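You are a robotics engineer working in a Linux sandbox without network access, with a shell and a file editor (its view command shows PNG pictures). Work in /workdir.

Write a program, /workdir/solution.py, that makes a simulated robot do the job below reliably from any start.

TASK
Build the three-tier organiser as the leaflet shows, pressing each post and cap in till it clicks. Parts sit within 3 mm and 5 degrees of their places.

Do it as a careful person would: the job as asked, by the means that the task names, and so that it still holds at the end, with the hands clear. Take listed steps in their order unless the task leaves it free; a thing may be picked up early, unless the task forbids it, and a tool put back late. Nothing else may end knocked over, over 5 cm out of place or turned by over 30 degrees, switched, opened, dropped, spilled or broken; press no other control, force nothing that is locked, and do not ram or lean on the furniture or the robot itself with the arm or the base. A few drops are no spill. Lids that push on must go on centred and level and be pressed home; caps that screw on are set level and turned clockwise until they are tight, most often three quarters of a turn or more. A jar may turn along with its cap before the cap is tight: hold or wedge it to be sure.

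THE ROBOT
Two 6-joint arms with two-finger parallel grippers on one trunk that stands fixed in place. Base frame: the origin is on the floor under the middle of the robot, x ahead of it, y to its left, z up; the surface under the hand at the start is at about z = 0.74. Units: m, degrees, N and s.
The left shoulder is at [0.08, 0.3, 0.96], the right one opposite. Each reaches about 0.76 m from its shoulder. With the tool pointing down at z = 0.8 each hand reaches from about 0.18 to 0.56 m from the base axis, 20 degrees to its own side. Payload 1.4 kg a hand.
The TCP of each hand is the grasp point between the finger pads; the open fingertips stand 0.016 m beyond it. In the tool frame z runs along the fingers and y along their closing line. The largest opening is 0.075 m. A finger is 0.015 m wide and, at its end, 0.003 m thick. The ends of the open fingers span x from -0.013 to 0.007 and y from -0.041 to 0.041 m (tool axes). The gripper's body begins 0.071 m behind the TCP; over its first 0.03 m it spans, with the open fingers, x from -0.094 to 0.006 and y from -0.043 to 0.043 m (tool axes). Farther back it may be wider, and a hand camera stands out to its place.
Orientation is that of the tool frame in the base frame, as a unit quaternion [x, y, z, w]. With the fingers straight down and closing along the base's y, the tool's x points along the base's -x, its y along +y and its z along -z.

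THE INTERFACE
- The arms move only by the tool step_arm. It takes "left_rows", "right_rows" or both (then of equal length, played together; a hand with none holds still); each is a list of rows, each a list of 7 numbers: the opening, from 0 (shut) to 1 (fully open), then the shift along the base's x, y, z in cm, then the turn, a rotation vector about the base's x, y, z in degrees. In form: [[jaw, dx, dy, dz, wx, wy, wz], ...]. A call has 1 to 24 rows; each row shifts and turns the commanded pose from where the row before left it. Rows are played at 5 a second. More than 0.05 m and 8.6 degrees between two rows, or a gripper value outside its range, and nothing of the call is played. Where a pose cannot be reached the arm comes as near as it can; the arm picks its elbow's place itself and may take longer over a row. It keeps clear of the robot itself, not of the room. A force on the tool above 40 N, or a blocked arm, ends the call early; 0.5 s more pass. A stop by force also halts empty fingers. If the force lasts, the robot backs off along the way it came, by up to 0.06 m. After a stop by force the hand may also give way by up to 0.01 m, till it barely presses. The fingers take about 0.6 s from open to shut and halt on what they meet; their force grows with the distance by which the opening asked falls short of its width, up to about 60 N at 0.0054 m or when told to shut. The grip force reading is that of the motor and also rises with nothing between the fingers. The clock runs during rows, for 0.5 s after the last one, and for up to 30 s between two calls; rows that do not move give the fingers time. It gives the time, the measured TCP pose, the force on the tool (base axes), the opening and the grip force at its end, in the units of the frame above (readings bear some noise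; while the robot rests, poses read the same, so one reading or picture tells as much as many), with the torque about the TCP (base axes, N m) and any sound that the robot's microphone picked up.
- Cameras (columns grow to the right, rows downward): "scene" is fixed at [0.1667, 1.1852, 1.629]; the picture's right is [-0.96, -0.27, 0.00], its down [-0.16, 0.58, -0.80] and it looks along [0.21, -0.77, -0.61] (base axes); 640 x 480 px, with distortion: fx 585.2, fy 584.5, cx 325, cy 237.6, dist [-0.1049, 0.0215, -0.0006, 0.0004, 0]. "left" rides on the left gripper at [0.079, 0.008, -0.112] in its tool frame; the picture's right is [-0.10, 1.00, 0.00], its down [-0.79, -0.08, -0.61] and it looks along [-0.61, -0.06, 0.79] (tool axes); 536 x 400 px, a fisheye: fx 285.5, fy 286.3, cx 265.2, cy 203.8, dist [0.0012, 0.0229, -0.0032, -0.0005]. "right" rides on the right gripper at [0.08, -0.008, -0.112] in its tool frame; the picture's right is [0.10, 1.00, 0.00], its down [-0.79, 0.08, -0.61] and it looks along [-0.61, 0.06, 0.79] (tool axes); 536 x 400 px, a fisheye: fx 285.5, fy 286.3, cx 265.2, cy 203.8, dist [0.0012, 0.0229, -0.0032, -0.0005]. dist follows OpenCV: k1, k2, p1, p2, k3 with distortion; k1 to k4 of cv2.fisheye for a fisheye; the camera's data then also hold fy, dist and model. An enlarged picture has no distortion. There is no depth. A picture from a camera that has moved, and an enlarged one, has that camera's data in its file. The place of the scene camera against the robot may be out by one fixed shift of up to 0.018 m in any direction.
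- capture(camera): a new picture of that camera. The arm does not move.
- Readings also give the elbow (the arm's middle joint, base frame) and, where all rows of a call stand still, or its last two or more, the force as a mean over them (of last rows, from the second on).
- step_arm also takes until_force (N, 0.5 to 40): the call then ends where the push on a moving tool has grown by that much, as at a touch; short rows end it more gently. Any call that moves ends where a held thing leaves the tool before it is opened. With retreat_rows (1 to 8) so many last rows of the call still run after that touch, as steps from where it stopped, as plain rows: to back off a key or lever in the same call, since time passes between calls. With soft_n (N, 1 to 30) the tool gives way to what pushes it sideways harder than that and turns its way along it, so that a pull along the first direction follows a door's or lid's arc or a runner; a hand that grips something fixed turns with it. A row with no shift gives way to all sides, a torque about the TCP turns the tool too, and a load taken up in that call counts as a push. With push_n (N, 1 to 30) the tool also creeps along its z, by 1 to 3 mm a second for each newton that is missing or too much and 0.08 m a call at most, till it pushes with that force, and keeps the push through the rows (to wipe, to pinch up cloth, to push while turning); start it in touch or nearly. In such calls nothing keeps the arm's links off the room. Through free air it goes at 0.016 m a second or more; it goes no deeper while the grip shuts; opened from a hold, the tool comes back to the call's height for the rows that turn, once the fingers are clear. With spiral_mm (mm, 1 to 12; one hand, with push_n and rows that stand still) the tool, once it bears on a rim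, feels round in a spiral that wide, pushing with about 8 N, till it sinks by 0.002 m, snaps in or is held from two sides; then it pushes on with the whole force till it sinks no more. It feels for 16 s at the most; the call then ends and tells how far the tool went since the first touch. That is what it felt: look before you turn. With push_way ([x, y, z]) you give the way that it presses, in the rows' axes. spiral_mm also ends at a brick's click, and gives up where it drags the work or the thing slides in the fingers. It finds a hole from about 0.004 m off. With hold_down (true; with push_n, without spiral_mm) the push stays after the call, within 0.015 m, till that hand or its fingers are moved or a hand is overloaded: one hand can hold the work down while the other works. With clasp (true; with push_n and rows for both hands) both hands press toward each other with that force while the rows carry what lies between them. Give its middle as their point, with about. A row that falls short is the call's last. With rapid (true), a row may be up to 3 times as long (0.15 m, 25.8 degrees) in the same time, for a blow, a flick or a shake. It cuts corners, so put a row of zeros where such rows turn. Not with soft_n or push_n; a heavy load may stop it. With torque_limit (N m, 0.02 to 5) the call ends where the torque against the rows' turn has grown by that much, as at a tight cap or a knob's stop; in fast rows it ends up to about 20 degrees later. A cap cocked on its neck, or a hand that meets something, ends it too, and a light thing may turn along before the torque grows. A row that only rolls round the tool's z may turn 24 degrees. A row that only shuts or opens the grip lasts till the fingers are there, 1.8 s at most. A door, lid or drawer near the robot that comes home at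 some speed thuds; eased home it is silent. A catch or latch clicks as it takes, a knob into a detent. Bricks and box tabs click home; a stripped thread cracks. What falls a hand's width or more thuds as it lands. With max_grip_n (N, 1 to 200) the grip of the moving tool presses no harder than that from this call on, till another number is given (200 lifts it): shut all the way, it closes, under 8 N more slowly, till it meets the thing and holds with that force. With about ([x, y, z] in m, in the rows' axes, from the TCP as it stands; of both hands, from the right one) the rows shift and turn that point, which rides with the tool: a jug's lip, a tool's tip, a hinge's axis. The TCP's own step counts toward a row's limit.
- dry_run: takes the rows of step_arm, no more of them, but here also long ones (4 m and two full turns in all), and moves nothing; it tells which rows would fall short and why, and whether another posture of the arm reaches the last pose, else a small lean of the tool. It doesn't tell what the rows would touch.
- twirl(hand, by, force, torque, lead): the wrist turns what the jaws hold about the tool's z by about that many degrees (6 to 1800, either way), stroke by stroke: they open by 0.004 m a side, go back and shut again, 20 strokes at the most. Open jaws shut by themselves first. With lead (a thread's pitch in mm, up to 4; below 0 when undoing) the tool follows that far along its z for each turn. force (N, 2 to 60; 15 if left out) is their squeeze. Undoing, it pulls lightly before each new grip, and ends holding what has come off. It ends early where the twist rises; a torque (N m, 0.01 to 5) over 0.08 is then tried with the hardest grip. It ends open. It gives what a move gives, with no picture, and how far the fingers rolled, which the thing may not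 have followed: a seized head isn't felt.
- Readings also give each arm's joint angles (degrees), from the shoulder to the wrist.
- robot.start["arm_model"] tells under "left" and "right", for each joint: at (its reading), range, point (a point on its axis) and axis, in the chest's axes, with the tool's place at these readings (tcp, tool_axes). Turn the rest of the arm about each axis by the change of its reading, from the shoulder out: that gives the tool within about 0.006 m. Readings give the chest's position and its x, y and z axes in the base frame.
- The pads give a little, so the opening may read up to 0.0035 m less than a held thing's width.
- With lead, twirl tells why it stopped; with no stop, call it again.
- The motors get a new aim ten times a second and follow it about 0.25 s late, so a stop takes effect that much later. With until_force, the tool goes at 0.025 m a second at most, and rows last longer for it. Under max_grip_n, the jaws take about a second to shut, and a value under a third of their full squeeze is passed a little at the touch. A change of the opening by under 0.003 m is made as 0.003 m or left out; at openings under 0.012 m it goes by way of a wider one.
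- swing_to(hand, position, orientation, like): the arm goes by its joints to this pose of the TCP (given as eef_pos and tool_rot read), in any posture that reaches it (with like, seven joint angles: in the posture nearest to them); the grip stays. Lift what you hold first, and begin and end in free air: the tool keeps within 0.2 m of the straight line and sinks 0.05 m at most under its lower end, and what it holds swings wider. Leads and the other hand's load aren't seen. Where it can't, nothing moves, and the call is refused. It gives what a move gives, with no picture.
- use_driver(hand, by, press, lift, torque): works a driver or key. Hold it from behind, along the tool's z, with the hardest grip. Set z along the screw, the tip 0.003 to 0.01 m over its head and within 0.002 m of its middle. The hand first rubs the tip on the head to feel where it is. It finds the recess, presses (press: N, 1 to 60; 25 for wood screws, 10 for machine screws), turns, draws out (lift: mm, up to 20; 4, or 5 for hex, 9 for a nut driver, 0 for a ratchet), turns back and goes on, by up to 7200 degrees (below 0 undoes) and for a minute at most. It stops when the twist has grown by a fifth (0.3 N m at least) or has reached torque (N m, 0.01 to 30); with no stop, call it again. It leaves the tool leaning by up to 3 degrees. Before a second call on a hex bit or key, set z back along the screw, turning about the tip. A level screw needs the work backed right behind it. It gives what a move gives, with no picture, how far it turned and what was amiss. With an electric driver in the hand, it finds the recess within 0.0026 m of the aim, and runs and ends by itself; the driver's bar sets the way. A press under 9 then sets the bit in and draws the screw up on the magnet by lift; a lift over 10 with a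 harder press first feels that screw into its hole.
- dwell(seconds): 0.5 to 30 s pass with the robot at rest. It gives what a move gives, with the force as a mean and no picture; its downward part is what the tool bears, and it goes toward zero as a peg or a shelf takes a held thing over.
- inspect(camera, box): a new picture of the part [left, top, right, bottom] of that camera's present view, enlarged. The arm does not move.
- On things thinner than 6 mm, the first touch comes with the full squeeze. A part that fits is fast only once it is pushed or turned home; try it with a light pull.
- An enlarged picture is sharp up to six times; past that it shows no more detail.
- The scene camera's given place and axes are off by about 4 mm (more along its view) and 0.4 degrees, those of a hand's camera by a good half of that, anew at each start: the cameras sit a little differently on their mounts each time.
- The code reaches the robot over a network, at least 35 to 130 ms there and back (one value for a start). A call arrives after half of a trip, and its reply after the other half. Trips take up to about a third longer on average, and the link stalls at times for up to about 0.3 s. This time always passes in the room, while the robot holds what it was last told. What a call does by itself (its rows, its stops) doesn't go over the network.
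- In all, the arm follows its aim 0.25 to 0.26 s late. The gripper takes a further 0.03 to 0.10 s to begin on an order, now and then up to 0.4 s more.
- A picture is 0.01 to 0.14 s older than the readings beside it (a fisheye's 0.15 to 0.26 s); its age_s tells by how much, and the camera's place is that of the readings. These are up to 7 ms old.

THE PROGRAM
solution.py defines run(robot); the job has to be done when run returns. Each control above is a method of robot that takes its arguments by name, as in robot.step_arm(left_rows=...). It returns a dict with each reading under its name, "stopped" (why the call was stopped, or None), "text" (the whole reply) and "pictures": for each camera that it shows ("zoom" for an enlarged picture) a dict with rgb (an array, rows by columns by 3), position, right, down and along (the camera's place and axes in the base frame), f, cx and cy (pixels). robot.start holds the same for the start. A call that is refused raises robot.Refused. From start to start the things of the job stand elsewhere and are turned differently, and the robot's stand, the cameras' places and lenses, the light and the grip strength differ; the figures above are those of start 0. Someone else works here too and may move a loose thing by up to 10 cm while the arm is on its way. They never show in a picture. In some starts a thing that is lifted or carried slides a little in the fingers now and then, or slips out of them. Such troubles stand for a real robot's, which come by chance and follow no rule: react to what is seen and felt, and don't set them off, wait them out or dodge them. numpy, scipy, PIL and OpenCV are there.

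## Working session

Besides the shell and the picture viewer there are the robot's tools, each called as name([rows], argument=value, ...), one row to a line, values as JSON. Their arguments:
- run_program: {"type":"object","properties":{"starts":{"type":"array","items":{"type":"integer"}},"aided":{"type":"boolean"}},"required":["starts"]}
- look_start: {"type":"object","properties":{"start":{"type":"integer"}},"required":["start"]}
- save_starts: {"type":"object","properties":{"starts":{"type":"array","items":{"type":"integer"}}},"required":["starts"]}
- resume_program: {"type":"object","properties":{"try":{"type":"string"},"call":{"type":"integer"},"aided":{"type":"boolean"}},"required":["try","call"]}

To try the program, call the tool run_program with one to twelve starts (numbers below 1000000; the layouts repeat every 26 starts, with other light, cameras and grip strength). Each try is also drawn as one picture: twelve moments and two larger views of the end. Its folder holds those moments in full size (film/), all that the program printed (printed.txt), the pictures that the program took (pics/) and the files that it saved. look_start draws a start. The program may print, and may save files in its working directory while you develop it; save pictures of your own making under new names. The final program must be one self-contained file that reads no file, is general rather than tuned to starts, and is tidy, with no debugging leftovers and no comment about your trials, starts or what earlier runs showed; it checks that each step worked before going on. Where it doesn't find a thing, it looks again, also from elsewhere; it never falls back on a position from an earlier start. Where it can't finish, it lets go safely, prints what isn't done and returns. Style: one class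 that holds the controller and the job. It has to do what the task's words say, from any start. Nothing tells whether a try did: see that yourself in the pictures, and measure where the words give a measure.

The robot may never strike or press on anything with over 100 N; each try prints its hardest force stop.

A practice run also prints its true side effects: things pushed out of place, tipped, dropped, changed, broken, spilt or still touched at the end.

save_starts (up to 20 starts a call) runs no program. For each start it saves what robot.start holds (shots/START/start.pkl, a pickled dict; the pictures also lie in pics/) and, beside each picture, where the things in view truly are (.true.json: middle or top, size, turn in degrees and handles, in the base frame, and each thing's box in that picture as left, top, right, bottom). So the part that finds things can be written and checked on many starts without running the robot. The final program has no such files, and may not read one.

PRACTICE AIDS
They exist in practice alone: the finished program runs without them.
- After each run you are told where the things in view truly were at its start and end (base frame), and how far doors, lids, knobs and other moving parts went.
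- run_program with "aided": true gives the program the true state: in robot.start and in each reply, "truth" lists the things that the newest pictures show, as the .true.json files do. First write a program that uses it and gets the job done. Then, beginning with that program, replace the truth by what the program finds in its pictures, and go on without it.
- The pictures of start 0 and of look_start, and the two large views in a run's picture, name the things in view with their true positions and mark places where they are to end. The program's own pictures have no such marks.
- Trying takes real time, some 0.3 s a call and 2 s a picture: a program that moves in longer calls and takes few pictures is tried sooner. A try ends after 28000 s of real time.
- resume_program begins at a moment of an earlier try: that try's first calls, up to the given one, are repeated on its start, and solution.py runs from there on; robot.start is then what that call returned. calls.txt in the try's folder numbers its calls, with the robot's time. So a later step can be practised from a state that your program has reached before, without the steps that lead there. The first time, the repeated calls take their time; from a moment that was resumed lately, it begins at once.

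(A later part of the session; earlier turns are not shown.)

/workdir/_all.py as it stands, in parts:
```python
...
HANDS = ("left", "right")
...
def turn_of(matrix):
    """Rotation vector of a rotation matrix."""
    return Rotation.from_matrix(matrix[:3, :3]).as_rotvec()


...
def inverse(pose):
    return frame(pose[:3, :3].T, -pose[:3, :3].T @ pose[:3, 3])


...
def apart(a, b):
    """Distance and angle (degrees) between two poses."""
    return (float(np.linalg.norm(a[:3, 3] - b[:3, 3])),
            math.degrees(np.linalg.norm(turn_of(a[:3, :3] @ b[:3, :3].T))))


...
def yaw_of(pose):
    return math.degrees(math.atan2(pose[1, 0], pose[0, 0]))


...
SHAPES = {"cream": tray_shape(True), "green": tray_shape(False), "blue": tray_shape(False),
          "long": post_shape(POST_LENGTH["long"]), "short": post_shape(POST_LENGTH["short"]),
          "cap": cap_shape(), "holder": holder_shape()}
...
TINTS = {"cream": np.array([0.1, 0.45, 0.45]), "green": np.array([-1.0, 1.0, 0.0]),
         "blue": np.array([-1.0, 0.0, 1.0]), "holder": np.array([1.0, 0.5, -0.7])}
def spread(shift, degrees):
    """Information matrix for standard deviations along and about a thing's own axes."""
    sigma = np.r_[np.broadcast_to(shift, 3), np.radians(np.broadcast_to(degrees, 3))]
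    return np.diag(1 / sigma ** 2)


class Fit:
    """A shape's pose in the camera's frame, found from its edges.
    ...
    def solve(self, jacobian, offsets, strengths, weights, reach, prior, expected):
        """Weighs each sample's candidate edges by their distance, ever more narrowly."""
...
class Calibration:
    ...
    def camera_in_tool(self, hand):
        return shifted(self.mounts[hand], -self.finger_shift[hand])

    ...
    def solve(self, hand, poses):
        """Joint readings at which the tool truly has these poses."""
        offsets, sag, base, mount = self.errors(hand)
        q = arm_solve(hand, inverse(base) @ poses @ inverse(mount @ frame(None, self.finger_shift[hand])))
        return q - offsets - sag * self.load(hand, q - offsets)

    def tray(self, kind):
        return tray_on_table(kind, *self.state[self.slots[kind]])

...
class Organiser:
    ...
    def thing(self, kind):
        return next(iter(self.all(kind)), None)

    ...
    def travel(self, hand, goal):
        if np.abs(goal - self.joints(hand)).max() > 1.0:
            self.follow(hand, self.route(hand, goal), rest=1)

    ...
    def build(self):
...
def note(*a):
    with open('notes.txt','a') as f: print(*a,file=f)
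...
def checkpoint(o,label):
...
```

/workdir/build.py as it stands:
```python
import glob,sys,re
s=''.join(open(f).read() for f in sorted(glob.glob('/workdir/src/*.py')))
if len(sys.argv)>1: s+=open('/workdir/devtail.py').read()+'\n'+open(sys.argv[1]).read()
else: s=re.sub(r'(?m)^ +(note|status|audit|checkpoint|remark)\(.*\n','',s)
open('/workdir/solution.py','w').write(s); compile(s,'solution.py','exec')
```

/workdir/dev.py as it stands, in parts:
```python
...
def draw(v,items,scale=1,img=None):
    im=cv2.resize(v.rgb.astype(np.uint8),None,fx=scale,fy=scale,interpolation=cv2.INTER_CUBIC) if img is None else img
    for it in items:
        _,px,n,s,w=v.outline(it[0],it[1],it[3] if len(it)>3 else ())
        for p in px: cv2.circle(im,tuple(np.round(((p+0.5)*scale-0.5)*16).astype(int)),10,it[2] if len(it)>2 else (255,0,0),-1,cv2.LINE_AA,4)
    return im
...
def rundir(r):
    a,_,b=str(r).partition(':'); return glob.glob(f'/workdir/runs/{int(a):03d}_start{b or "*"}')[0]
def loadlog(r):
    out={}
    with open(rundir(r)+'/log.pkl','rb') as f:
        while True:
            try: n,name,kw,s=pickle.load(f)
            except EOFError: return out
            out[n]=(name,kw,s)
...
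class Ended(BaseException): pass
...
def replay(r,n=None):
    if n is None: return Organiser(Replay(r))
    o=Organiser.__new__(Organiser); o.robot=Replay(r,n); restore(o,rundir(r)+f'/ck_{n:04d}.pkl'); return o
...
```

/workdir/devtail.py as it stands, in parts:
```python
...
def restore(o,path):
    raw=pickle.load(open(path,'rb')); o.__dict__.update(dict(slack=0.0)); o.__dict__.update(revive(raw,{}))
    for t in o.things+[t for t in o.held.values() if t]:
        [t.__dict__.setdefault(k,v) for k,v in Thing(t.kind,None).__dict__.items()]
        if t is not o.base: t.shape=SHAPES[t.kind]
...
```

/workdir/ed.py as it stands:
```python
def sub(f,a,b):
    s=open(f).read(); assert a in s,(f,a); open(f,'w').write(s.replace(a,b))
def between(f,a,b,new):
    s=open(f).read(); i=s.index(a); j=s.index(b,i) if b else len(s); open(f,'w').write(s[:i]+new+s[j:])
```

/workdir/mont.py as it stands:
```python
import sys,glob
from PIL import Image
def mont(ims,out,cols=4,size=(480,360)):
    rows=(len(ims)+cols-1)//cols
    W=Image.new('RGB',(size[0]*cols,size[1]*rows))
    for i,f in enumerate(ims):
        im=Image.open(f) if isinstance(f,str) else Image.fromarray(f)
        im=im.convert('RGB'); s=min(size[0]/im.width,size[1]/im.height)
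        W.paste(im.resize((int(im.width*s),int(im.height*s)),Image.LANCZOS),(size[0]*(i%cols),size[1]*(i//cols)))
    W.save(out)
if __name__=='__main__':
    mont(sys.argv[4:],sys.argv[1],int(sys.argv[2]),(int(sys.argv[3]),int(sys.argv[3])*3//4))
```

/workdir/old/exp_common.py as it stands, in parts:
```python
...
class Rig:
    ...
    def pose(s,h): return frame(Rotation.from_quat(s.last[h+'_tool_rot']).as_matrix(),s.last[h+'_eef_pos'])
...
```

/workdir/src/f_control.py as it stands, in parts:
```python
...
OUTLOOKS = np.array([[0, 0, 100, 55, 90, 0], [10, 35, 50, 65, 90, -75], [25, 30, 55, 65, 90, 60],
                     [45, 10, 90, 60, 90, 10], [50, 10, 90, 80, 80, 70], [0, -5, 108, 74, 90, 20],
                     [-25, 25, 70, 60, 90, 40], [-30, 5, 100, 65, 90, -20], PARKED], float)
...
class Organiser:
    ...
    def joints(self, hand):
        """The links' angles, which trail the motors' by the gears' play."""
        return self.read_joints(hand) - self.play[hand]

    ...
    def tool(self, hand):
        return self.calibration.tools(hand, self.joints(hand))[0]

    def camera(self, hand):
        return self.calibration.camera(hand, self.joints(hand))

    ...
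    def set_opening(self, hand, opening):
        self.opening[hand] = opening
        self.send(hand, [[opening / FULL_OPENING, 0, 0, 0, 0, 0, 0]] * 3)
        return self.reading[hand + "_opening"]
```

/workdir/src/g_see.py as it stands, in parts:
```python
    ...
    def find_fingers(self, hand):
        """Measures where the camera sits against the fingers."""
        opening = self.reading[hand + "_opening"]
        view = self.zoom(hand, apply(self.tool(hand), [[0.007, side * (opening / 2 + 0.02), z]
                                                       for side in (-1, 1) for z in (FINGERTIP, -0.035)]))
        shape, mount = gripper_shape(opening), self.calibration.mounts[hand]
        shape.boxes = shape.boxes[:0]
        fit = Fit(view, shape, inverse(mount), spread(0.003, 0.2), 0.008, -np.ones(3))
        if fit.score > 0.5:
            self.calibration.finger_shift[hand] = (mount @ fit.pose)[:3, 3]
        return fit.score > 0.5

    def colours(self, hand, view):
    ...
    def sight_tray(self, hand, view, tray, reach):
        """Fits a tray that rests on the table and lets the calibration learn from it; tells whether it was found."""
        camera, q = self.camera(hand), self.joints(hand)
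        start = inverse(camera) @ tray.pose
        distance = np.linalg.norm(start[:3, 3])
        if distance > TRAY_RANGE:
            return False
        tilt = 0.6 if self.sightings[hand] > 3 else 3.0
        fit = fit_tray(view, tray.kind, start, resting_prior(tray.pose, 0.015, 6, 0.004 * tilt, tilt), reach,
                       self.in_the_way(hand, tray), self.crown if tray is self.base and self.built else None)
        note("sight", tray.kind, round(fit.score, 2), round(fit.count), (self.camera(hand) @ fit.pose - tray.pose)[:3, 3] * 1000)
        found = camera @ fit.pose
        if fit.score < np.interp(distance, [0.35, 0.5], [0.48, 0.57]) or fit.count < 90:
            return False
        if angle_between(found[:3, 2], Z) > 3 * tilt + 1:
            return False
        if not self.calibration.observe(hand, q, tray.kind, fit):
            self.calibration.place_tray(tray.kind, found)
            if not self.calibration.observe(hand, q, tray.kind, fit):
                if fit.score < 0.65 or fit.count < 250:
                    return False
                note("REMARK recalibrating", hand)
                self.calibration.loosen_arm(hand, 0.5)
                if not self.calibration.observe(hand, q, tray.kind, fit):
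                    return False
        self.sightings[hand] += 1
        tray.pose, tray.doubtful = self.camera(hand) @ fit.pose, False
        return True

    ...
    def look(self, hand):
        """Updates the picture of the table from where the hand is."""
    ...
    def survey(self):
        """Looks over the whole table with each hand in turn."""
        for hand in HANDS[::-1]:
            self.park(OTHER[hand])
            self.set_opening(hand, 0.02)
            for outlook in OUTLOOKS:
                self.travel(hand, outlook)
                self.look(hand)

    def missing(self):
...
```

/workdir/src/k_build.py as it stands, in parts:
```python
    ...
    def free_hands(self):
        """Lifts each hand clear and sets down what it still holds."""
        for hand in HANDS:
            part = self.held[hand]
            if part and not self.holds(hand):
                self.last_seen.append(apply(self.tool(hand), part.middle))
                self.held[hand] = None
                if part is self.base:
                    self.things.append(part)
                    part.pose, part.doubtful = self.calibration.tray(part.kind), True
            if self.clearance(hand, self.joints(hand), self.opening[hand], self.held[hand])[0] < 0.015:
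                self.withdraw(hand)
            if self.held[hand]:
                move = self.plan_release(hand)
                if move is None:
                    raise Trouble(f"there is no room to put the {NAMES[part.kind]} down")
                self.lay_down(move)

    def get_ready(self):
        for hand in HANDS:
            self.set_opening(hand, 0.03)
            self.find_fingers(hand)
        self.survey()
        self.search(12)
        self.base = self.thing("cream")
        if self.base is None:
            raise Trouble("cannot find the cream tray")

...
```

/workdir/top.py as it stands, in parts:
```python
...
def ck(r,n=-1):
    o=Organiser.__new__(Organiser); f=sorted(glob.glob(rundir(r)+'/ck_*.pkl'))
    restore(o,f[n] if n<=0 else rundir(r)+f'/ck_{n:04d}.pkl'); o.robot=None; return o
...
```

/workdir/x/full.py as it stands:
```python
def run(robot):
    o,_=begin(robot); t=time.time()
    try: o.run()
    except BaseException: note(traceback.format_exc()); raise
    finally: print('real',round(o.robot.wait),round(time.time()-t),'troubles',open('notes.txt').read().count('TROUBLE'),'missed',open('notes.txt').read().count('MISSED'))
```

View /workdir/runs/025_start40/film.png

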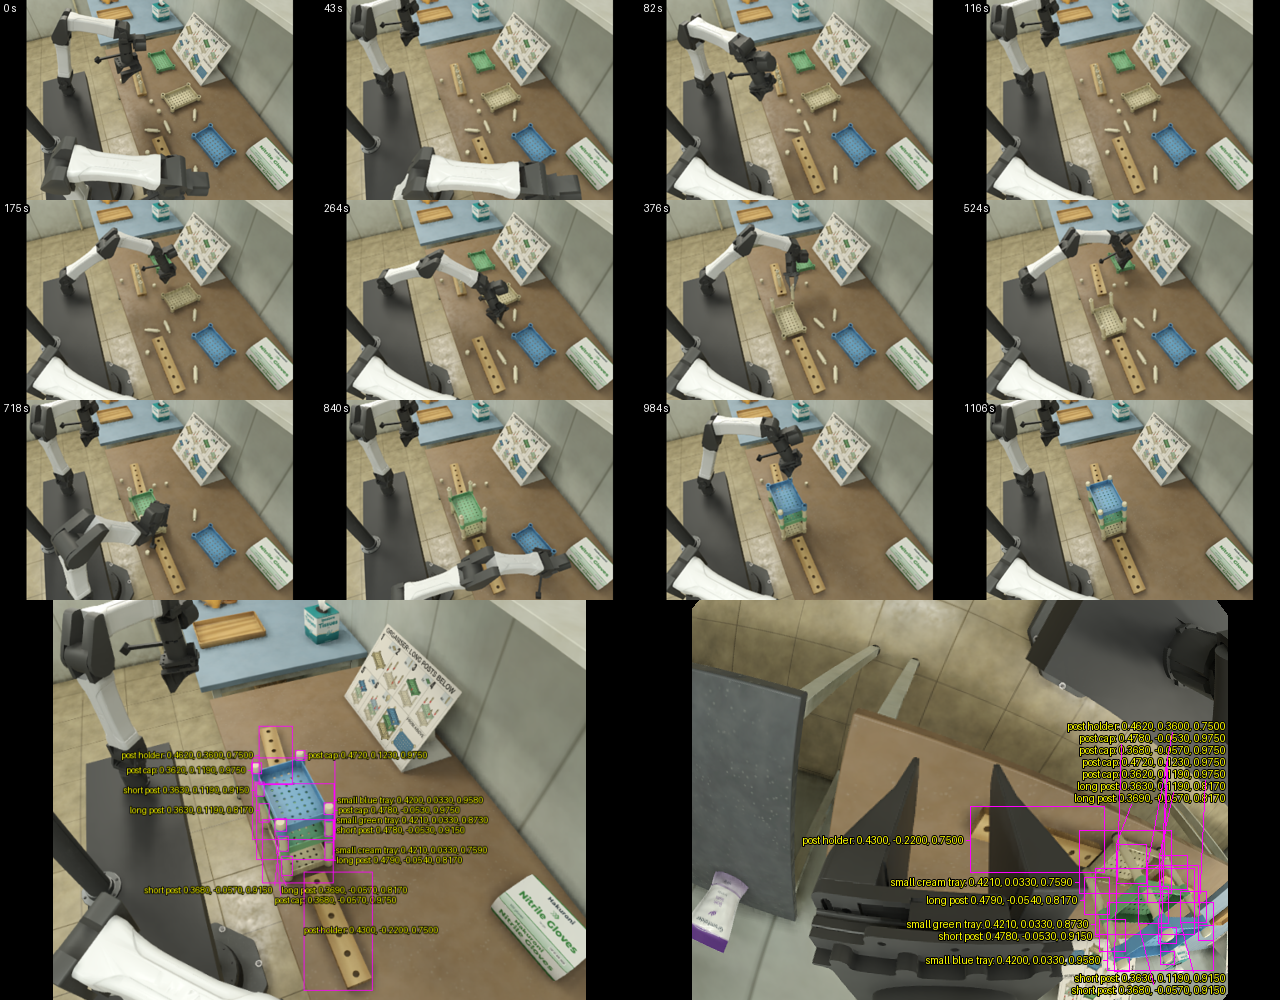

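```bash
cd /workdir && cat t13.py; cat t8.py | head -40; sed -n 1,80p dev.py
```

```text
from dev import *
r=sys.argv[1]; log=loadlog(r); ims=[]
for n in map(int,sys.argv[2:]):
    p=list(decoded(log[n][2])['pictures'].values())[0]; im=np.ascontiguousarray(p['rgb']); cv2.putText(im,f'{n}',(5,30),0,0.8,(255,255,0),2); ims.append(im)
mont(ims,'pics/a.png',min(len(ims),4),(440,440))
from dev import *
r=sys.argv[1]; log=loadlog(r); ims=[]
end=int(sorted(glob.glob(rundir(r)+'/ck_*.pkl'))[0][-8:-4])
for n,(name,kw,_) in log.items():
    if name=='capture' and n<=end and kw['camera'] in sys.argv[2:]:
        o,v=at(r,n,log); h=kw['camera']; into=inverse(o.camera(h))
        im=draw(v,[(t.shape,into@t.pose) for t in o.things]); cv2.putText(im,f'{n}',(5,30),0,0.8,(255,255,0),2); ims.append(im)
print([(t.kind,t.middle[:2].round(2).tolist()) for t in o.things])
mont(ims,'pics/a.png',3,(536,400))
import glob,pickle,json,time,sys,os
_src=''.join(open(_f).read() for _f in sorted(glob.glob('/workdir/src/*.py')))+open('/workdir/devtail.py').read()
open('/workdir/_all.py','w').write(_src);exec(compile(_src,'/workdir/_all.py','exec'))
from mont import mont
def draw(v,items,scale=1,img=None):
    im=cv2.resize(v.rgb.astype(np.uint8),None,fx=scale,fy=scale,interpolation=cv2.INTER_CUBIC) if img is None else img
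    for it in items:
        _,px,n,s,w=v.outline(it[0],it[1],it[3] if len(it)>3 else ())
        for p in px: cv2.circle(im,tuple(np.round(((p+0.5)*scale-0.5)*16).astype(int)),10,it[2] if len(it)>2 else (255,0,0),-1,cv2.LINE_AA,4)
    return im
def true_pose(t):
    k=KIND[t['name']]
    R=spin(Z,t['yaw'])@spin(Y,t['tilt'])
    off={'cream':0.011,'green':0.015,'blue':0.015,'long':0.053,'short':0.0405,'cap':0.0135,'holder':0.0105}[k]
    return k,frame(R,np.array(t['centre'])-R@Z*off)
def loadpic(f):
    j=json.load(open(f[:-4]+'.json')); j['rgb']=cv2.imread(f)[:,:,::-1]; return View(j)
def rundir(r):
    a,_,b=str(r).partition(':'); return glob.glob(f'/workdir/runs/{int(a):03d}_start{b or "*"}')[0]
def loadlog(r):
    out={}
    with open(rundir(r)+'/log.pkl','rb') as f:
        while True:
            try: n,name,kw,s=pickle.load(f)
            except EOFError: return out
            out[n]=(name,kw,s)
def decoded(s):
    s=dict(s); s['pictures']={k:{**p,'rgb':cv2.imdecode(p['png'],1)} for k,p in s['pictures'].items()}; return s
class Ended(BaseException): pass
class Replay:
    """Gives back the logged replies, as long as the same calls are made."""
    class Refused(Exception): pass
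    def __init__(self,r,n=None):
        self.log=loadlog(r); self.n=min(self.log) if n is None else n; self.start=decoded(self.log[self.n][2])
    def __getattr__(self,name):
        def call(**kw):
            self.n+=1
            if self.n not in self.log or self.log[self.n][0]!=name: raise Ended(self.n,name)
            return decoded(self.log[self.n][2])
        return call
def note(*a): pass
def replay(r,n=None):
    if n is None: return Organiser(Replay(r))
    o=Organiser.__new__(Organiser); o.robot=Replay(r,n); restore(o,rundir(r)+f'/ck_{n:04d}.pkl'); return o
def at(r,n,log=None,ck=None):
    """Organiser from the last checkpoint (or ck), with the readings of call n; returns it and that call's picture."""
    log=log or loadlog(r)
    cks=sorted(glob.glob(rundir(r)+'/ck_*.pkl')); early=[c for c in cks if int(c[-8:-4])<n]
    o=Organiser.__new__(Organiser); restore(o,ck or (early[-1] if early else cks[0])); o.robot=None
    for i in sorted(log):
        if i<=n: o.reading.update({k:v for k,v in log[i][2].items() if k!='pictures'})
    p=decoded(log[n][2])['pictures']
    return o,(View(list(p.values())[0]) if p else None)
class Pictures:
    """Serves the logged pictures of one posture; zooms that were not taken are made from the wide picture."""
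    class Refused(Exception): pass
    def __init__(self,log): self.log=log; self.start=decoded(log[min(log)][2]); self.n=0; self.zooms=0; self.made=0
    def capture(self,camera): return decoded(self.log[self.n][2])
    def inspect(self,camera,box):
        self.zooms+=1; n=self.n+1; best=(1e9,None); box=np.array(box)
        while n in self.log and self.log[n][0]=='inspect':
            b=np.array(self.log[n][1]['box']); d=np.abs((b[:2]+b[2:]-box[:2]-box[2:])/2).max()
            if d<best[0]: best=(d,n)
            n+=1
        if best[0]<14: return decoded(self.log[best[1]][2])
        self.made+=1
        p=decoded(self.log[self.n][2])['pictures'][camera]; v=View(p)
        r=v.rays([box[[0,1]],box[[2,1]],box[[2,3]],box[[0,3]]]); xy=r[:,:2]/np.maximum(r[:,2:],0.2); lo,hi=xy.min(0),xy.max(0); f=536/(hi-lo).max(); c=268-f*(lo+hi)/2
        yy,xx=np.mgrid[:536,:536]; px=v.project(np.column_stack([(xx.ravel()-c[0])/f,(yy.ravel()-c[1])/f,np.ones(536*536)])).reshape(536,536,2)
        q={k:p[k] for k in('position','right','down','along')}; q.update(f=f,cx=c[0],cy=c[1],rgb=cv2.remap(p['rgb'],np.float32(px),None,cv2.INTER_CUBIC))
        return {'pictures':{'zoom':q}}
def resurvey(r,most=18,each=None):
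    log=loadlog(r); o=Organiser(Pictures(log)); k=0; done=set()
    for n,(name,kw,s) in log.items():
        if name=='step_arm':
            hand='left' if 'left_rows' in kw else 'right'; before=o.read_joints(hand)
            o.reading.update({a:b for a,b in s.items() if a!='pictures'}); o.play[hand]=np.clip(o.play[hand]+o.read_joints(hand)-before,-PLAY,PLAY)
            if hand not in done: done.add(hand); o.robot.n=n; o.find_fingers(hand)
        if name=='capture':
            o.robot.n=n; o.look(kw['camera']); k+=1
```

```bash
cd /workdir && cat > t28.py <<'E'
# replay from checkpoint(s) and draw every tray/part fit:  t28.py RUN:START CK [kinds] [max]
from dev import *
import dev
ims=[]
r,n=sys.argv[1],int(sys.argv[2]); which=sys.argv[3] if len(sys.argv)>3 else 'tray'; most=int(sys.argv[4]) if len(sys.argv)>4 else 4
o=replay(r,n); dev.note=lambda *a: print(o.robot.n,*a)
ft,fp=dev.fit_tray,dev.fit_part
def keep(view,shape,f,others):
    im=draw(view,[(shape,f.pose,(255,0,0),others)],1); cv2.putText(im,f'{o.robot.n} {f.score:.2f} {f.count:.0f}',(5,30),0,0.8,(255,255,0),2); ims.append(im)
    if len(ims)>=most: raise Ended()
def fit_tray(view,kind,start,prior,reach,others=(),shape=None):
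    f=ft(view,kind,start,prior,reach,others,shape); keep(view,shape or SHAPES[kind],f,others); return f
def fit_part(view,shape,expected,prior,reach,others,tries=2):
    f=fp(view,shape,expected,prior,reach,others,tries); keep(view,shape,f,others); return f
if 'tray' in which: dev.fit_tray=fit_tray
if 'part' in which: dev.fit_part=fit_part
try: o.build()
except Ended as e: pass
mont(ims[-int(sys.argv[5]):] if len(sys.argv)>5 else ims,'pics/a.png',min(len(ims),3),(536,440))
E
grep -n "ck " runs/025_start41/notes.txt | sed -n 10,14p; grep -n "ck " runs/025_start44/notes.txt | sed -n 8,14p;  python3 t28.py 25:41 $(grep -B14 "TROUBLE" runs/025_start41/notes.txt | grep -o "ck [0-9]*" | tail -1 | cut -c4-) tray 2
```

```text
62:move BUILD long left cost 0.9 beta 48 pick [ 55.  52.  88.  67. 133. -50.] place [29. 51. 84. 71. 49. 58.]
76:[ck 234 t=354] long
77:move BUILD long right cost 1.0 beta -52 pick [ 61.  44. 104. -21. 104.  12.] place [ 38.  35. 117. -26.  93.   2.]
92:[ck 272 t=411] long
93:move BUILD long left cost 1.1 beta 48 pick [ 43.  49.  96.  67. 131. -43.] place [41. 63. 60. 72. 45. 73.]
57:move BUILD long left cost 1.0 beta 48 pick [-24.  46. 100.  63.  49.  53.] place [ 61.  47.  94.  70. 134. -57.]
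71:[ck 178 t=308] long
72:move BUILD long left cost 1.0 beta 48 pick [-17.  49.  96.  67.  49.  50.] place [ 8. 52. 82. 61. 44. 73.]
87:[ck 213 t=361] long
88:move BUILD long left cost 1.2 beta 48 pick [-10.  46. 101.  59.  45.  59.] place [35. 61. 64. 71. 43. 72.]
102:[ck 243 t=402] long
103:move BUILD long left cost 1.3 beta 48 pick [-1. 49. 95. 62. 46. 59.] place [ 28.  58.  70.  45.  43. 103.]Traceback (most recent call last):
  File "/workdir/t28.py", line 5, in <module>
    r,n=sys.argv[1],int(sys.argv[2]); which=sys.argv[3] if len(sys.argv)>3 else 'tray'; most=int(sys.argv[4]) if len(sys.argv)>4 else 4
                    ~~~^^^^^^^^^^^^^
ValueError: invalid literal for int() with base 10: 'tray'
```

```bash
cd /workdir && sed -n 166,171p runs/025_start41/notes.txt; grep -n "^\[ck" runs/025_start41/notes.txt | tr '\n' ' '; c=$(sed -n 1,177p runs/025_start41/notes.txt | grep -o "^\[ck [0-9]*" | tail -1 | cut -c5-); python3 t28.py 25:41 $c tray 2
```

```text
load short 0.64 75 [ 0.11 -0.13 -0.48] [ 0.08  0.05 -0.06]
load short 0.69 80 [-0.    0.04 -0.02] [ 0.01 -0.1  -0.1 ]
relocate short [0.79, 0.61] 145 [-1.    5.05 -0.38]
[ck 452 t=732] short
move BUILD short right cost 1.4 beta 48 pick [ 14.  28. 136. -24. 104.  17.] place [29. 29. 98. 60. 44. 79.]
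relocate short [0.76, 0.58] 118 [ 1.06 -1.47  0.87]
17:[ck 94 t=110] long 27:[ck 116 t=152] long 36:[ck 139 t=198] long 45:[ck 165 t=238] long 61:[ck 199 t=301] long 76:[ck 234 t=354] long 92:[ck 272 t=411] long 107:[ck 307 t=463] green 120:[ck 338 t=504] short 135:[ck 377 t=562] short 144:[ck 399 t=625] short 160:[ck 430 t=668] short 169:[ck 452 t=732] short 179:[ck 471 t=759] short 198:[ck 519 t=846] short 207:[ck 541 t=890] short 223:[ck 574 t=941] blue 236:[ck 613 t=991] cap 251:[ck 643 t=1034] cap 267:[ck 676 t=1081] cap 283:[ck 712 t=1131] cap 452 move BUILD short right cost 1.4 beta 48 pick [ 14.  28. 136. -24. 104.  17.] place [29. 29. 98. 60. 44. 79.]
456 relocate short [0.76, 0.58] 118 [ 1.06 -1.47  0.87]
458 relocate short [0.76] 110 [-0.46 -0.09 -0.3 ]
462 settled [1.59 0.16 0.85]
463 width 0.0175 52.6
465 load short 0.7 69 [-0.56 -0.1   0.38] [ 0.01 -0.2  -0.05]
468 load short 0.66 65 [ 0.08  0.01 -0.14] [ 0.   -0.04  0.01]
469 sight cream 0.75 76 [0.44 0.68 0.37]
471 TROUBLE the organiser is not where it was
474 load short 0.72 71 [-0.07  0.    0.07] [-0.    0.03 -0.  ]
480 relocate short [0.76, 0.58] 117 [ 0.17 -0.04 -0.23]Traceback (most recent call last):
  File "/workdir/t28.py", line 17, in <module>
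    try: o.build()
         ~~~~~~~^^
  File "/workdir/_all.py", line 2202, in build
    self.advance(kind)
    ~~~~~~~~~~~~^^^^^^
  File "/workdir/_all.py", line 2147, in advance
    self.search(12 if not self.all(kind) or self.base.doubtful else 5)
    ~~~~~~~~~~~^^^^^^^^^^^^^^^^^^^^^^^^^^^^^^^^^^^^^^^^^^^^^^^^^^^^^^^
  File "/workdir/_all.py", line 1577, in search
    (_, posture, seen), hand = max(((self.best_outlook(hand, interest), hand) for hand in HANDS),
                               ~~~^^^^^^^^^^^^^^^^^^^^^^^^^^^^^^^^^^^^^^^^^^^^^^^^^^^^^^^^^^^^^^^
                                   key=lambda option: option[0][0])
                                   ^^^^^^^^^^^^^^^^^^^^^^^^^^^^^^^^
  File "/workdir/_all.py", line 1577, in <genexpr>
    (_, posture, seen), hand = max(((self.best_outlook(hand, interest), hand) for hand in HANDS),
                                     ~~~~~~~~~~~~~~~~~^^^^^^^^^^^^^^^^
  File "/workdir/_all.py", line 1561, in best_outlook
    seen = lens.shows(lens.project(points), 25) & (points[:, 2] > 0.05)
           ~~~~~~~~~~^^^^^^^^^^^^^^^^^^^^^^^^^^
  File "/workdir/_all.py", line 530, in shows
    return inside & (self.usable[np.clip(v, 0, self.height - 1), np.clip(u, 0, self.width - 1)] > 0)
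                     ^^^^^^^^^^^
AttributeError: 'View' object has no attribute 'usable'
```

```bash
cd /workdir && python3 - <<'E'
from ed import *
sub('devtail.py','''    for t in o.things+[t for t in o.held.values() if t]:''','''    for v in o.lens.values(): v.usable=np.ones((v.height,v.width),np.uint8)
    for t in o.things+[t for t in o.held.values() if t]:''')
E
python3 t28.py 25:41 452 tray 2 >/dev/null; cp pics/a.png pics/b.png; c=$(sed -n 1,155p runs/025_start44/notes.txt | grep -o "^\[ck [0-9]*" | tail -1 | cut -c5-); python3 t28.py 25:44 $c tray 2 | head -1;  python3 -c "
import cv2,numpy as np
cv2.imwrite('pics/a.png',np.vstack([cv2.imread('pics/b.png'),cv2.imread('pics/a.png')]))"
```

```text
338 move BUILD short right cost 2.8 beta 48 pick [ -5.  47.  93.  42. 130.  93.] place [ 53.  41.  79.  69. 138. -80.]
```

View /workdir/pics/a.png

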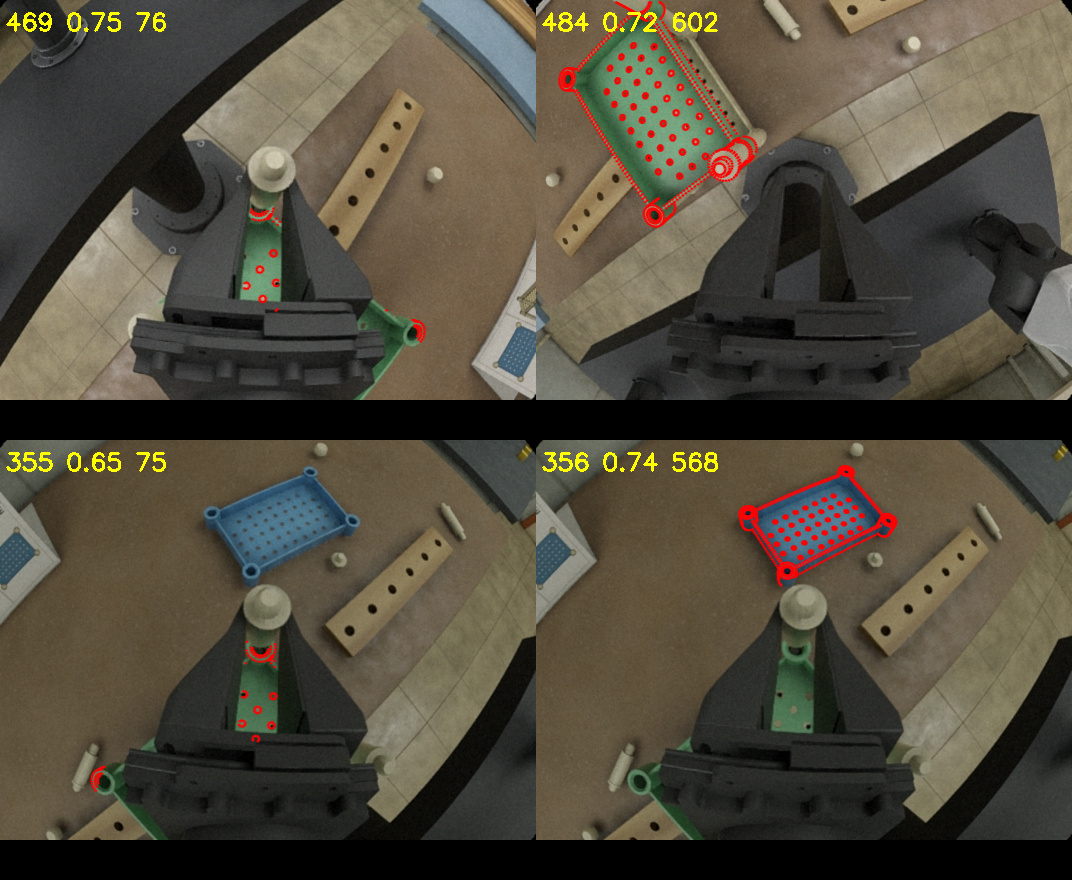

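```bash
cd /workdir && cat > t29.py <<'E'
from top import *
r=sys.argv[1]; kind=sys.argv[2]
for f in sorted(glob.glob(rundir(r)+'/ck_*.pkl')):
    o=ck(r,int(f[-8:-4])); t=o.thing(kind)
    if t: print(f[-8:-4],(t.pose[:3,3]*1000).round(1),round(yaw_of(t.pose),1),'cal',(o.calibration.tray(kind)[:2,3]*1000).round(1),'base',(o.thing('cream').pose[:3,3]*1000).round(1),o.sightings,o.calibration.state[24:36].round(1))
E
python3 t29.py 25:40 blue; python3 t28.py 25:40 522 tray 3
```

```text
0071 [ 659.1 -220.   740. ] 100.0 cal [ 659.1 -220. ] base [636.2 107.5 748. ] {'left': 8, 'right': 4} [ 0.   0.1  0.7  3.6  0.7 -2.8  0.   0.2  0.3  0.5 -0.   0. ]
0091 [ 659.1 -220.   740. ] 100.0 cal [ 659.1 -220. ] base [636.2 107.5 748. ] {'left': 8, 'right': 4} [ 0.   0.1  0.7  3.6  0.7 -2.8  0.   0.2  0.3  0.5 -0.   0. ]
0111 [ 659.1 -220.   740. ] 100.0 cal [ 659.1 -220. ] base [636.2 107.5 748. ] {'left': 8, 'right': 4} [ 0.   0.1  0.7  3.6  0.7 -2.8  0.   0.2  0.3  0.5 -0.   0. ]
0136 [ 659.1 -220.   740. ] 100.0 cal [ 659.1 -220. ] base [636.2 107.5 748. ] {'left': 8, 'right': 4} [ 0.   0.1  0.7  3.6  0.7 -2.8  0.   0.2  0.3  0.5 -0.   0. ]
0159 [ 659.1 -220.   740. ] 100.0 cal [ 659.1 -220. ] base [636.2 107.5 748. ] {'left': 8, 'right': 4} [ 0.   0.1  0.7  3.6  0.7 -2.8  0.   0.2  0.3  0.5 -0.   0. ]
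0181 [ 659.1 -220.   740. ] 100.0 cal [ 659.9 -220. ] base [413.3  29.2 748.4] {'left': 11, 'right': 4} [-0.   0.1  0.7  3.5  0.7 -2.8  0.   0.2  0.2  0.5 -0.   0. ]
0213 [ 659.1 -220.   740. ] 100.0 cal [ 659.9 -220.2] base [412.6  29.4 748.3] {'left': 13, 'right': 4} [-0.   0.1  0.7  3.5  0.7 -2.8  0.   0.2  0.2  0.5 -0.   0. ]
0246 [ 659.1 -220.   740. ] 100.0 cal [ 659.9 -220.3] base [412.5  29.7 747.9] {'left': 15, 'right': 4} [-0.   0.1  0.7  3.5  0.7 -2.8  0.   0.2  0.2  0.5 -0.   0. ]
0278 [ 659.1 -220.   740. ] 100.0 cal [ 660.2 -220.4] base [412.1  28.1 747.5] {'left': 17, 'right': 4} [-0.   0.1  0.7  3.5  0.7 -2.8  0.   0.2  0.3  0.5 -0.   0. ]
0323 [ 659.1 -220.   740. ] 100.0 cal [ 660.1 -220.3] base [410.   27.9 748. ] {'left': 21, 'right': 4} [-0.   0.1  0.7  3.5  0.7 -2.8  0.   0.2  0.3  0.5 -0.   0. ]
0359 [ 659.1 -220.   740. ] 100.0 cal [ 660.5 -221. ] base [409.8  27.7 748.1] {'left': 24, 'right': 4} [-0.   0.1  0.7  3.5  0.7 -2.8  0.   0.2  0.3  0.5 -0.   0. ]
0395 [ 659.9 -221.5  740. ] 100.0 cal [ 660.2 -221.5] base [406.9  26.2 747.7] {'left': 24, 'right': 6} [-0.5 -0.3  0.3  3.9  0.  -3.3  0.   0.9  1.1  2.9 -0.1  0. ]
0428 [ 659.9 -221.5  740. ] 100.0 cal [ 660.5 -221.4] base [405.7  26.3 747.7] {'left': 26, 'right': 6} [-0.5 -0.2  0.5  3.7  0.  -3.3  0.   0.9  1.1  2.7 -0.1  0. ]
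0468 [ 659.9 -221.5  740. ] 100.0 cal [ 661.7 -219. ] base [408.2  27.9 747.1] {'left': 26, 'right': 9} [-0.4 -0.3  0.7  3.1 -0.2 -3.2  0.   1.8  1.2  2.4 -0.6  0. ]
0489 [ 659.9 -221.5  740. ] 100.0 cal [ 661.7 -219. ] base [408.2  27.9 747.1] {'left': 26, 'right': 9} [-0.4 -0.3  0.7  3.1 -0.2 -3.2  0.   1.8  1.2  2.4 -0.6  0. ]
0522 [ 659.9 -221.5  740. ] 100.0 cal [ 661.7 -218.1] base [409.6  29.8 748.4] {'left': 26, 'right': 11} [-0.4 -0.1  0.3  3.4 -0.3 -3.2  0.   1.8  1.   2.4  0.2  0. ]
0526 [ 670.  -207.4  740. ] 100.6 cal [ 670.  -207.4] base [409.6  29.8 748.4] {'left': 26, 'right': 12} [-0.4  0.1  0.4  3.7 -0.8 -2.7  0.   1.9  1.1  2.5  0.2  0. ]
0550 [ 609.8 -179.   739.6] 77.8 cal [ 609.8 -179. ] base [409.6  29.8 748.4] {'left': 26, 'right': 15} [-0.4 -0.7  0.2  3.4 -1.4 -3.4  0.   2.9  1.3  2.2  0.5  0. ]
522 move shift blue right cost 3.1 beta -24 pick [17. 71. 41. 40. 92.  9.] place [18. 55. 72. 25. 92.  8.]
526 sight blue 0.75 486 [14.24 12.92  5.87]
526 REMARK recalibrating right
526 TROUBLE the right arm cannot follow that line
526 move shift blue right cost 4.8 beta -41 pick [ -8.  66.  54.  34.  55. -54.] place [  0.  39. 110. -10.  70. -23.]
529 sight blue 0.66 412 [-6.72 -6.55 -4.4 ]
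```

```bash
cd /workdir && python3 - <<'E'
from dev import *
log=loadlog('25:40')
for n in range(522,532):
    name,kw,s=log[n]; print(n,name,{k:len(v) if isinstance(v,list) else v for k,v in kw.items()},s.get('clock'),s.get('right_joint angles'),s.get('right_eef_pos'),s.get('right_force'),[ (k,p.get('age_s'),np.round(p['position'],4)) for k,p in s['pictures'].items()])
print(log[525][2]['text'][:900])
E
```

```text
522 step_arm {'right_rows': 7} 812.9 [33.0, 44.7, 0.0, 65.7, 21.6, 30.4, -38.0] [0.4654, 0.1184, 0.9707] [0.0, 0.7, -2.4] []
523 step_arm {'right_rows': 3} 815.5 [33.0, 44.7, 0.0, 65.7, 21.6, 30.4, -38.0] [0.4654, 0.1186, 0.9711] [1.2, 1.2, -1.2] []
524 step_arm {'right_rows': 24} 821.1 [16.5, 66.4, 0.0, 34.1, 49.3, 91.7, 8.1] [0.6323, -0.1298, 0.8506] [6.6, 2.2, 1.5] []
525 step_arm {'right_rows': 2} 822.1 [16.4, 67.9, 0.0, 35.5, 48.9, 92.5, 8.7] [0.626, -0.1337, 0.8274] [-7.1, -1.1, 0.9] []
526 capture {'camera': 'right'} None None None None [('right', 0.192, array([ 0.51, -0.16,  0.89]))]
527 step_arm {'right_rows': 3} 826.7 [16.4, 68.1, 0.0, 35.3, 48.9, 92.4, 8.7] [0.6267, -0.134, 0.8274] [-6.4, -2.6, -0.3] []
528 step_arm {'right_rows': 14} 830.1 [-7.7, 61.8, 0.0, 50.0, 42.2, 54.8, -54.0] [0.6439, -0.3118, 0.831] [-2.2, 1.5, 1.3] []
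529 capture {'camera': 'right'} None None None None [('right', 0.198, array([ 0.57, -0.42,  0.86]))]
530 step_arm {'right_rows': 4} 831.8 [-8.7, 62.4, 0.0, 53.6, 39.8, 54.0, -54.8] [0.6356, -0.3187, 0.8091] [1.1, -0.3, 1.7] []
531 capture {'camera': 'right'} None None None None [('right', 0.188, array([ 0.56, -0.43,  0.84]))]
clock: 822.1
left_eef_pos: [0.2111, 0.508, 1.0021]
left_tool_rot: [0.129, 0.992, 0.015, 0.011]
left_force: [1.0, -0.3, 0.0]
left_moment: [0.0, -0.02, -0.03]
left_opening: 0.034
left_gripper_force: 0.0
left_joint angles: [-45.4, -0.9, 0.0, 100.4, 78.4, 90.1, -60.2]
left_elbow: [0.0711, 0.311, 1.224]
right_eef_pos: [0.626, -0.1337, 0.8274]
right_tool_rot: [-0.06, 0.969, 0.032, 0.238]
right_force: [-7.1, -1.1, 0.9]
right_moment: [0.01, -0.01, 0.05]
right_opening: 0.0219
right_gripper_force: 0.1
right_joint angles: [16.4, 67.9, 0.0, 35.5, 48.9, 92.5, 8.7]
right_elbow: [0.3141, -0.2251, 1.0589]
right joints allow a turn about the tool's z of: [110.0, -130.0]
chest position: [-0.0002, -0.0, 0.9597]
chest axes: [[1.0, 0.0, 0.0], [0.0, 1.0, 0.0], [0.0, 0.0, 1.0]]
```

View /workdir/pics/a.png

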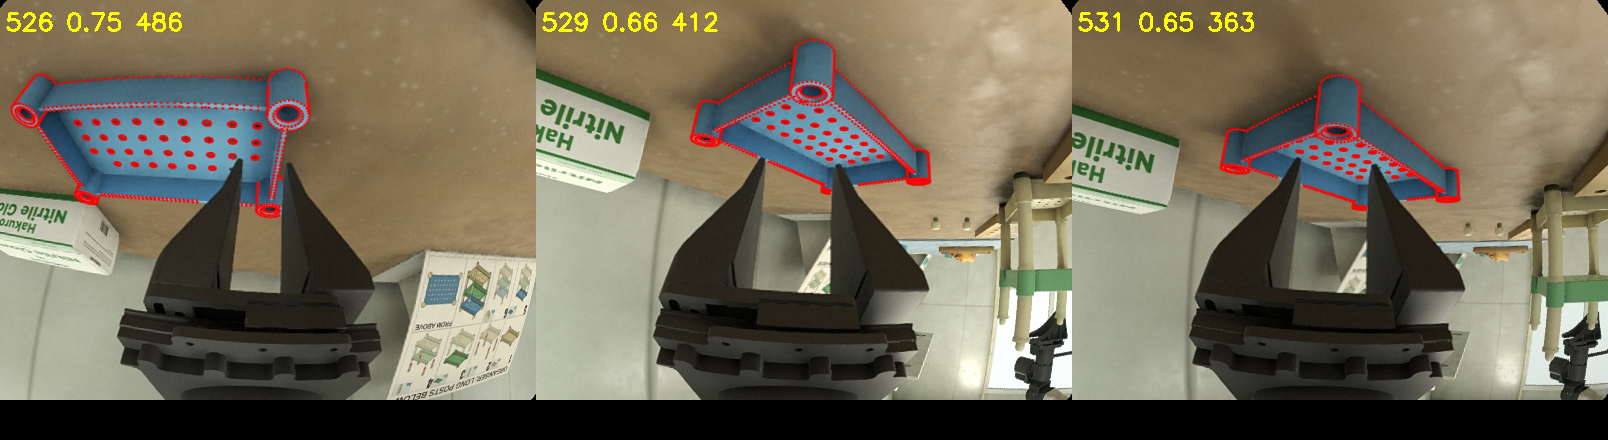

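```bash
cd /workdir && cat > t30.py <<'E'
from dev import *
import dev
o=replay('25:40',522); cal=copy.deepcopy(o.calibration); print('blue',cal.tray('blue')[:3,3])
ft=dev.fit_tray
def fit_tray(view,kind,start,prior,reach,others=(),shape=None):
    f=ft(view,kind,start,prior,reach,others,shape); q=o.joints('right')
    f=Fit(view,SHAPES[kind],f.pose,spread(0.02,10),0.003,TINTS[kind],others)
    W=cal.camera('right',q)@f.pose
    true=cal.tray('blue')@inverse(f.pose); tool=true@inverse(cal.camera_in_tool('right'))
    print(o.robot.n,q.round(1),'tray err',((W-cal.tray('blue'))[:3,3]*1000).round(1),np.degrees(turn_of(W@inverse(cal.tray('blue')))).round(1),'cam err',((true-cal.camera('right',q))[:3,3]*1000).round(1),'joint err',(cal.solve('right',tool[None])[0]-q).round(1))
    if o.robot.n>530: raise Ended()
    return ft(view,kind,start,prior,reach,others,shape)
dev.fit_tray=fit_tray
try: o.build()
except Ended: pass
E
python3 t30.py; sed -n 225,245p runs/025_start40/notes.txt
```

```text
blue [ 0.66 -0.22  0.74]
526 [16.6 67.9 35.5 48.9 92.4  8.7] tray err [12.5  9.5  5.9] [-0.5 -0.9  0.7] cam err [-9.7 -8.6 -2.8] joint err [-0.8 -4.4  9.6 -4.3 -0.7  0.1]
529 [ -7.5  61.8  50.   42.2  54.9 -54. ] tray err [ 5.4  1.4 -1.1] [-0.  -0.3  0.4] cam err [-6.2 -0.7  1.6] joint err [-0.2 -1.7  3.  -1.1  0.1  0.3]
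531 [ -8.5  62.4  53.6  39.8  54.1 -54.8] tray err [ 4.1  0.  -1.9] [-0.2 -0.2  0.2] cam err [-4.7  0.2  1.6] joint err [-0.1 -1.3  2.2 -0.7 -0.1  0.2]
move shift blue right cost 3.1 beta -24 pick [17. 71. 41. 40. 92.  9.] place [18. 55. 72. 25. 92.  8.]
sight blue 0.75 486 [14.24 12.92  5.87]
REMARK recalibrating right
TROUBLE the right arm cannot follow that line
[ck 526 t=822] blue
move shift blue right cost 4.8 beta -41 pick [ -8.  66.  54.  34.  55. -54.] place [  0.  39. 110. -10.  70. -23.]
sight blue 0.66 412 [-6.72 -6.55 -4.4 ]
sight blue 0.65 363 [-1.13 -1.5  -0.52]
settled [-0.15  0.1   1.86]
width 0.0207 57.8
load blue 0.64 202 [ 0.18 -0.16 -0.53] [0.07 0.4  0.01]
load blue 0.62 195 [ 0.18 -0.02 -0.28] [0.05 0.02 0.01]
sight blue 0.67 417 [-0.93  0.4  -1.79]
[ck 550 t=858] blue
move BUILD blue right cost 1.1 beta -24 pick [ 5. 55. 72. 25. 98. 19.] place [ 38.  22.  79.  55. 104.  36.]
sight blue 0.76 517 [ 1.27 -2.85 -3.  ]
sight blue 0.74 478 [ 0.01 -0.12 -0.55]
settled [-0.56 -0.46  1.78]
width 0.0024 58.1
load blue 0.7 412 [-0.39  0.01  0.27] [-0.12 -0.76 -0.28]
load blue 0.63 373 [-0.02  0.01 -0.13] [ 0.23 -0.11 -0.1 ]
```

```bash
cd /workdir && python3 - <<'E'
from ed import *
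sub('src/g_see.py','''        if fit.score < np.interp(distance, [0.35, 0.5], [0.48, 0.57]) or fit.count < 90:
            return False
''','''        glimpse = fit.count > 40 and fit.score > 0.57 and apart(found, tray.pose)[0] < 0.007 > reach - 0.002
        if not glimpse and (fit.score < np.interp(distance, [0.35, 0.5], [0.48, 0.57]) or fit.count < 90):
            return False
'''.replace("apart(found, tray.pose)[0] < 0.007 > reach - 0.002","apart(found, tray.pose)[0] < 0.007 and reach < 0.009"))
sub('src/g_see.py','''        if fit.score > 0.5:
            self.calibration.finger_shift[hand] = (mount @ fit.pose)[:3, 3]
        return fit.score > 0.5
''','''        note("fingers", hand, round(fit.score, 2), (mount @ fit.pose)[:3, 3] * 1000)
        if fit.score > 0.5:
            self.calibration.finger_shift[hand] = (mount @ fit.pose)[:3, 3]
        return fit.score > 0.5
''')
sub('src/g_see.py','''            self.set_opening(hand, 0.02)
            for outlook in OUTLOOKS:
                self.travel(hand, outlook)
                self.look(hand)
''','''            self.set_opening(hand, 0.03)
            measured = self.find_fingers(hand)
            for outlook in OUTLOOKS:
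                self.travel(hand, outlook)
                measured = measured or self.find_fingers(hand)
                self.look(hand)
''')
sub('src/k_build.py','''        for hand in HANDS:
            self.set_opening(hand, 0.03)
            self.find_fingers(hand)
        self.survey()
''','''        self.survey()
''')
E
python3 build.py x/full.py; cat > st.sh <<'E'
#!/bin/bash
# st.sh RUN : troubles per start
for d in /workdir/runs/$(printf %03d $1)_start*; do echo "${d##*start}: $(grep -E '^(TROUBLE|MISSED|REMARK|gone|Traceback)' $d/notes.txt | cut -c1-90 | sed 's/TROUBLE //' | sort | uniq -c | tr -s ' ' | tr '\n' ';') searches $(grep -c ^search $d/notes.txt) moves $(grep -c ^move $d/notes.txt)"; done
E
chmod +x st.sh
```

```text
(no output)
```

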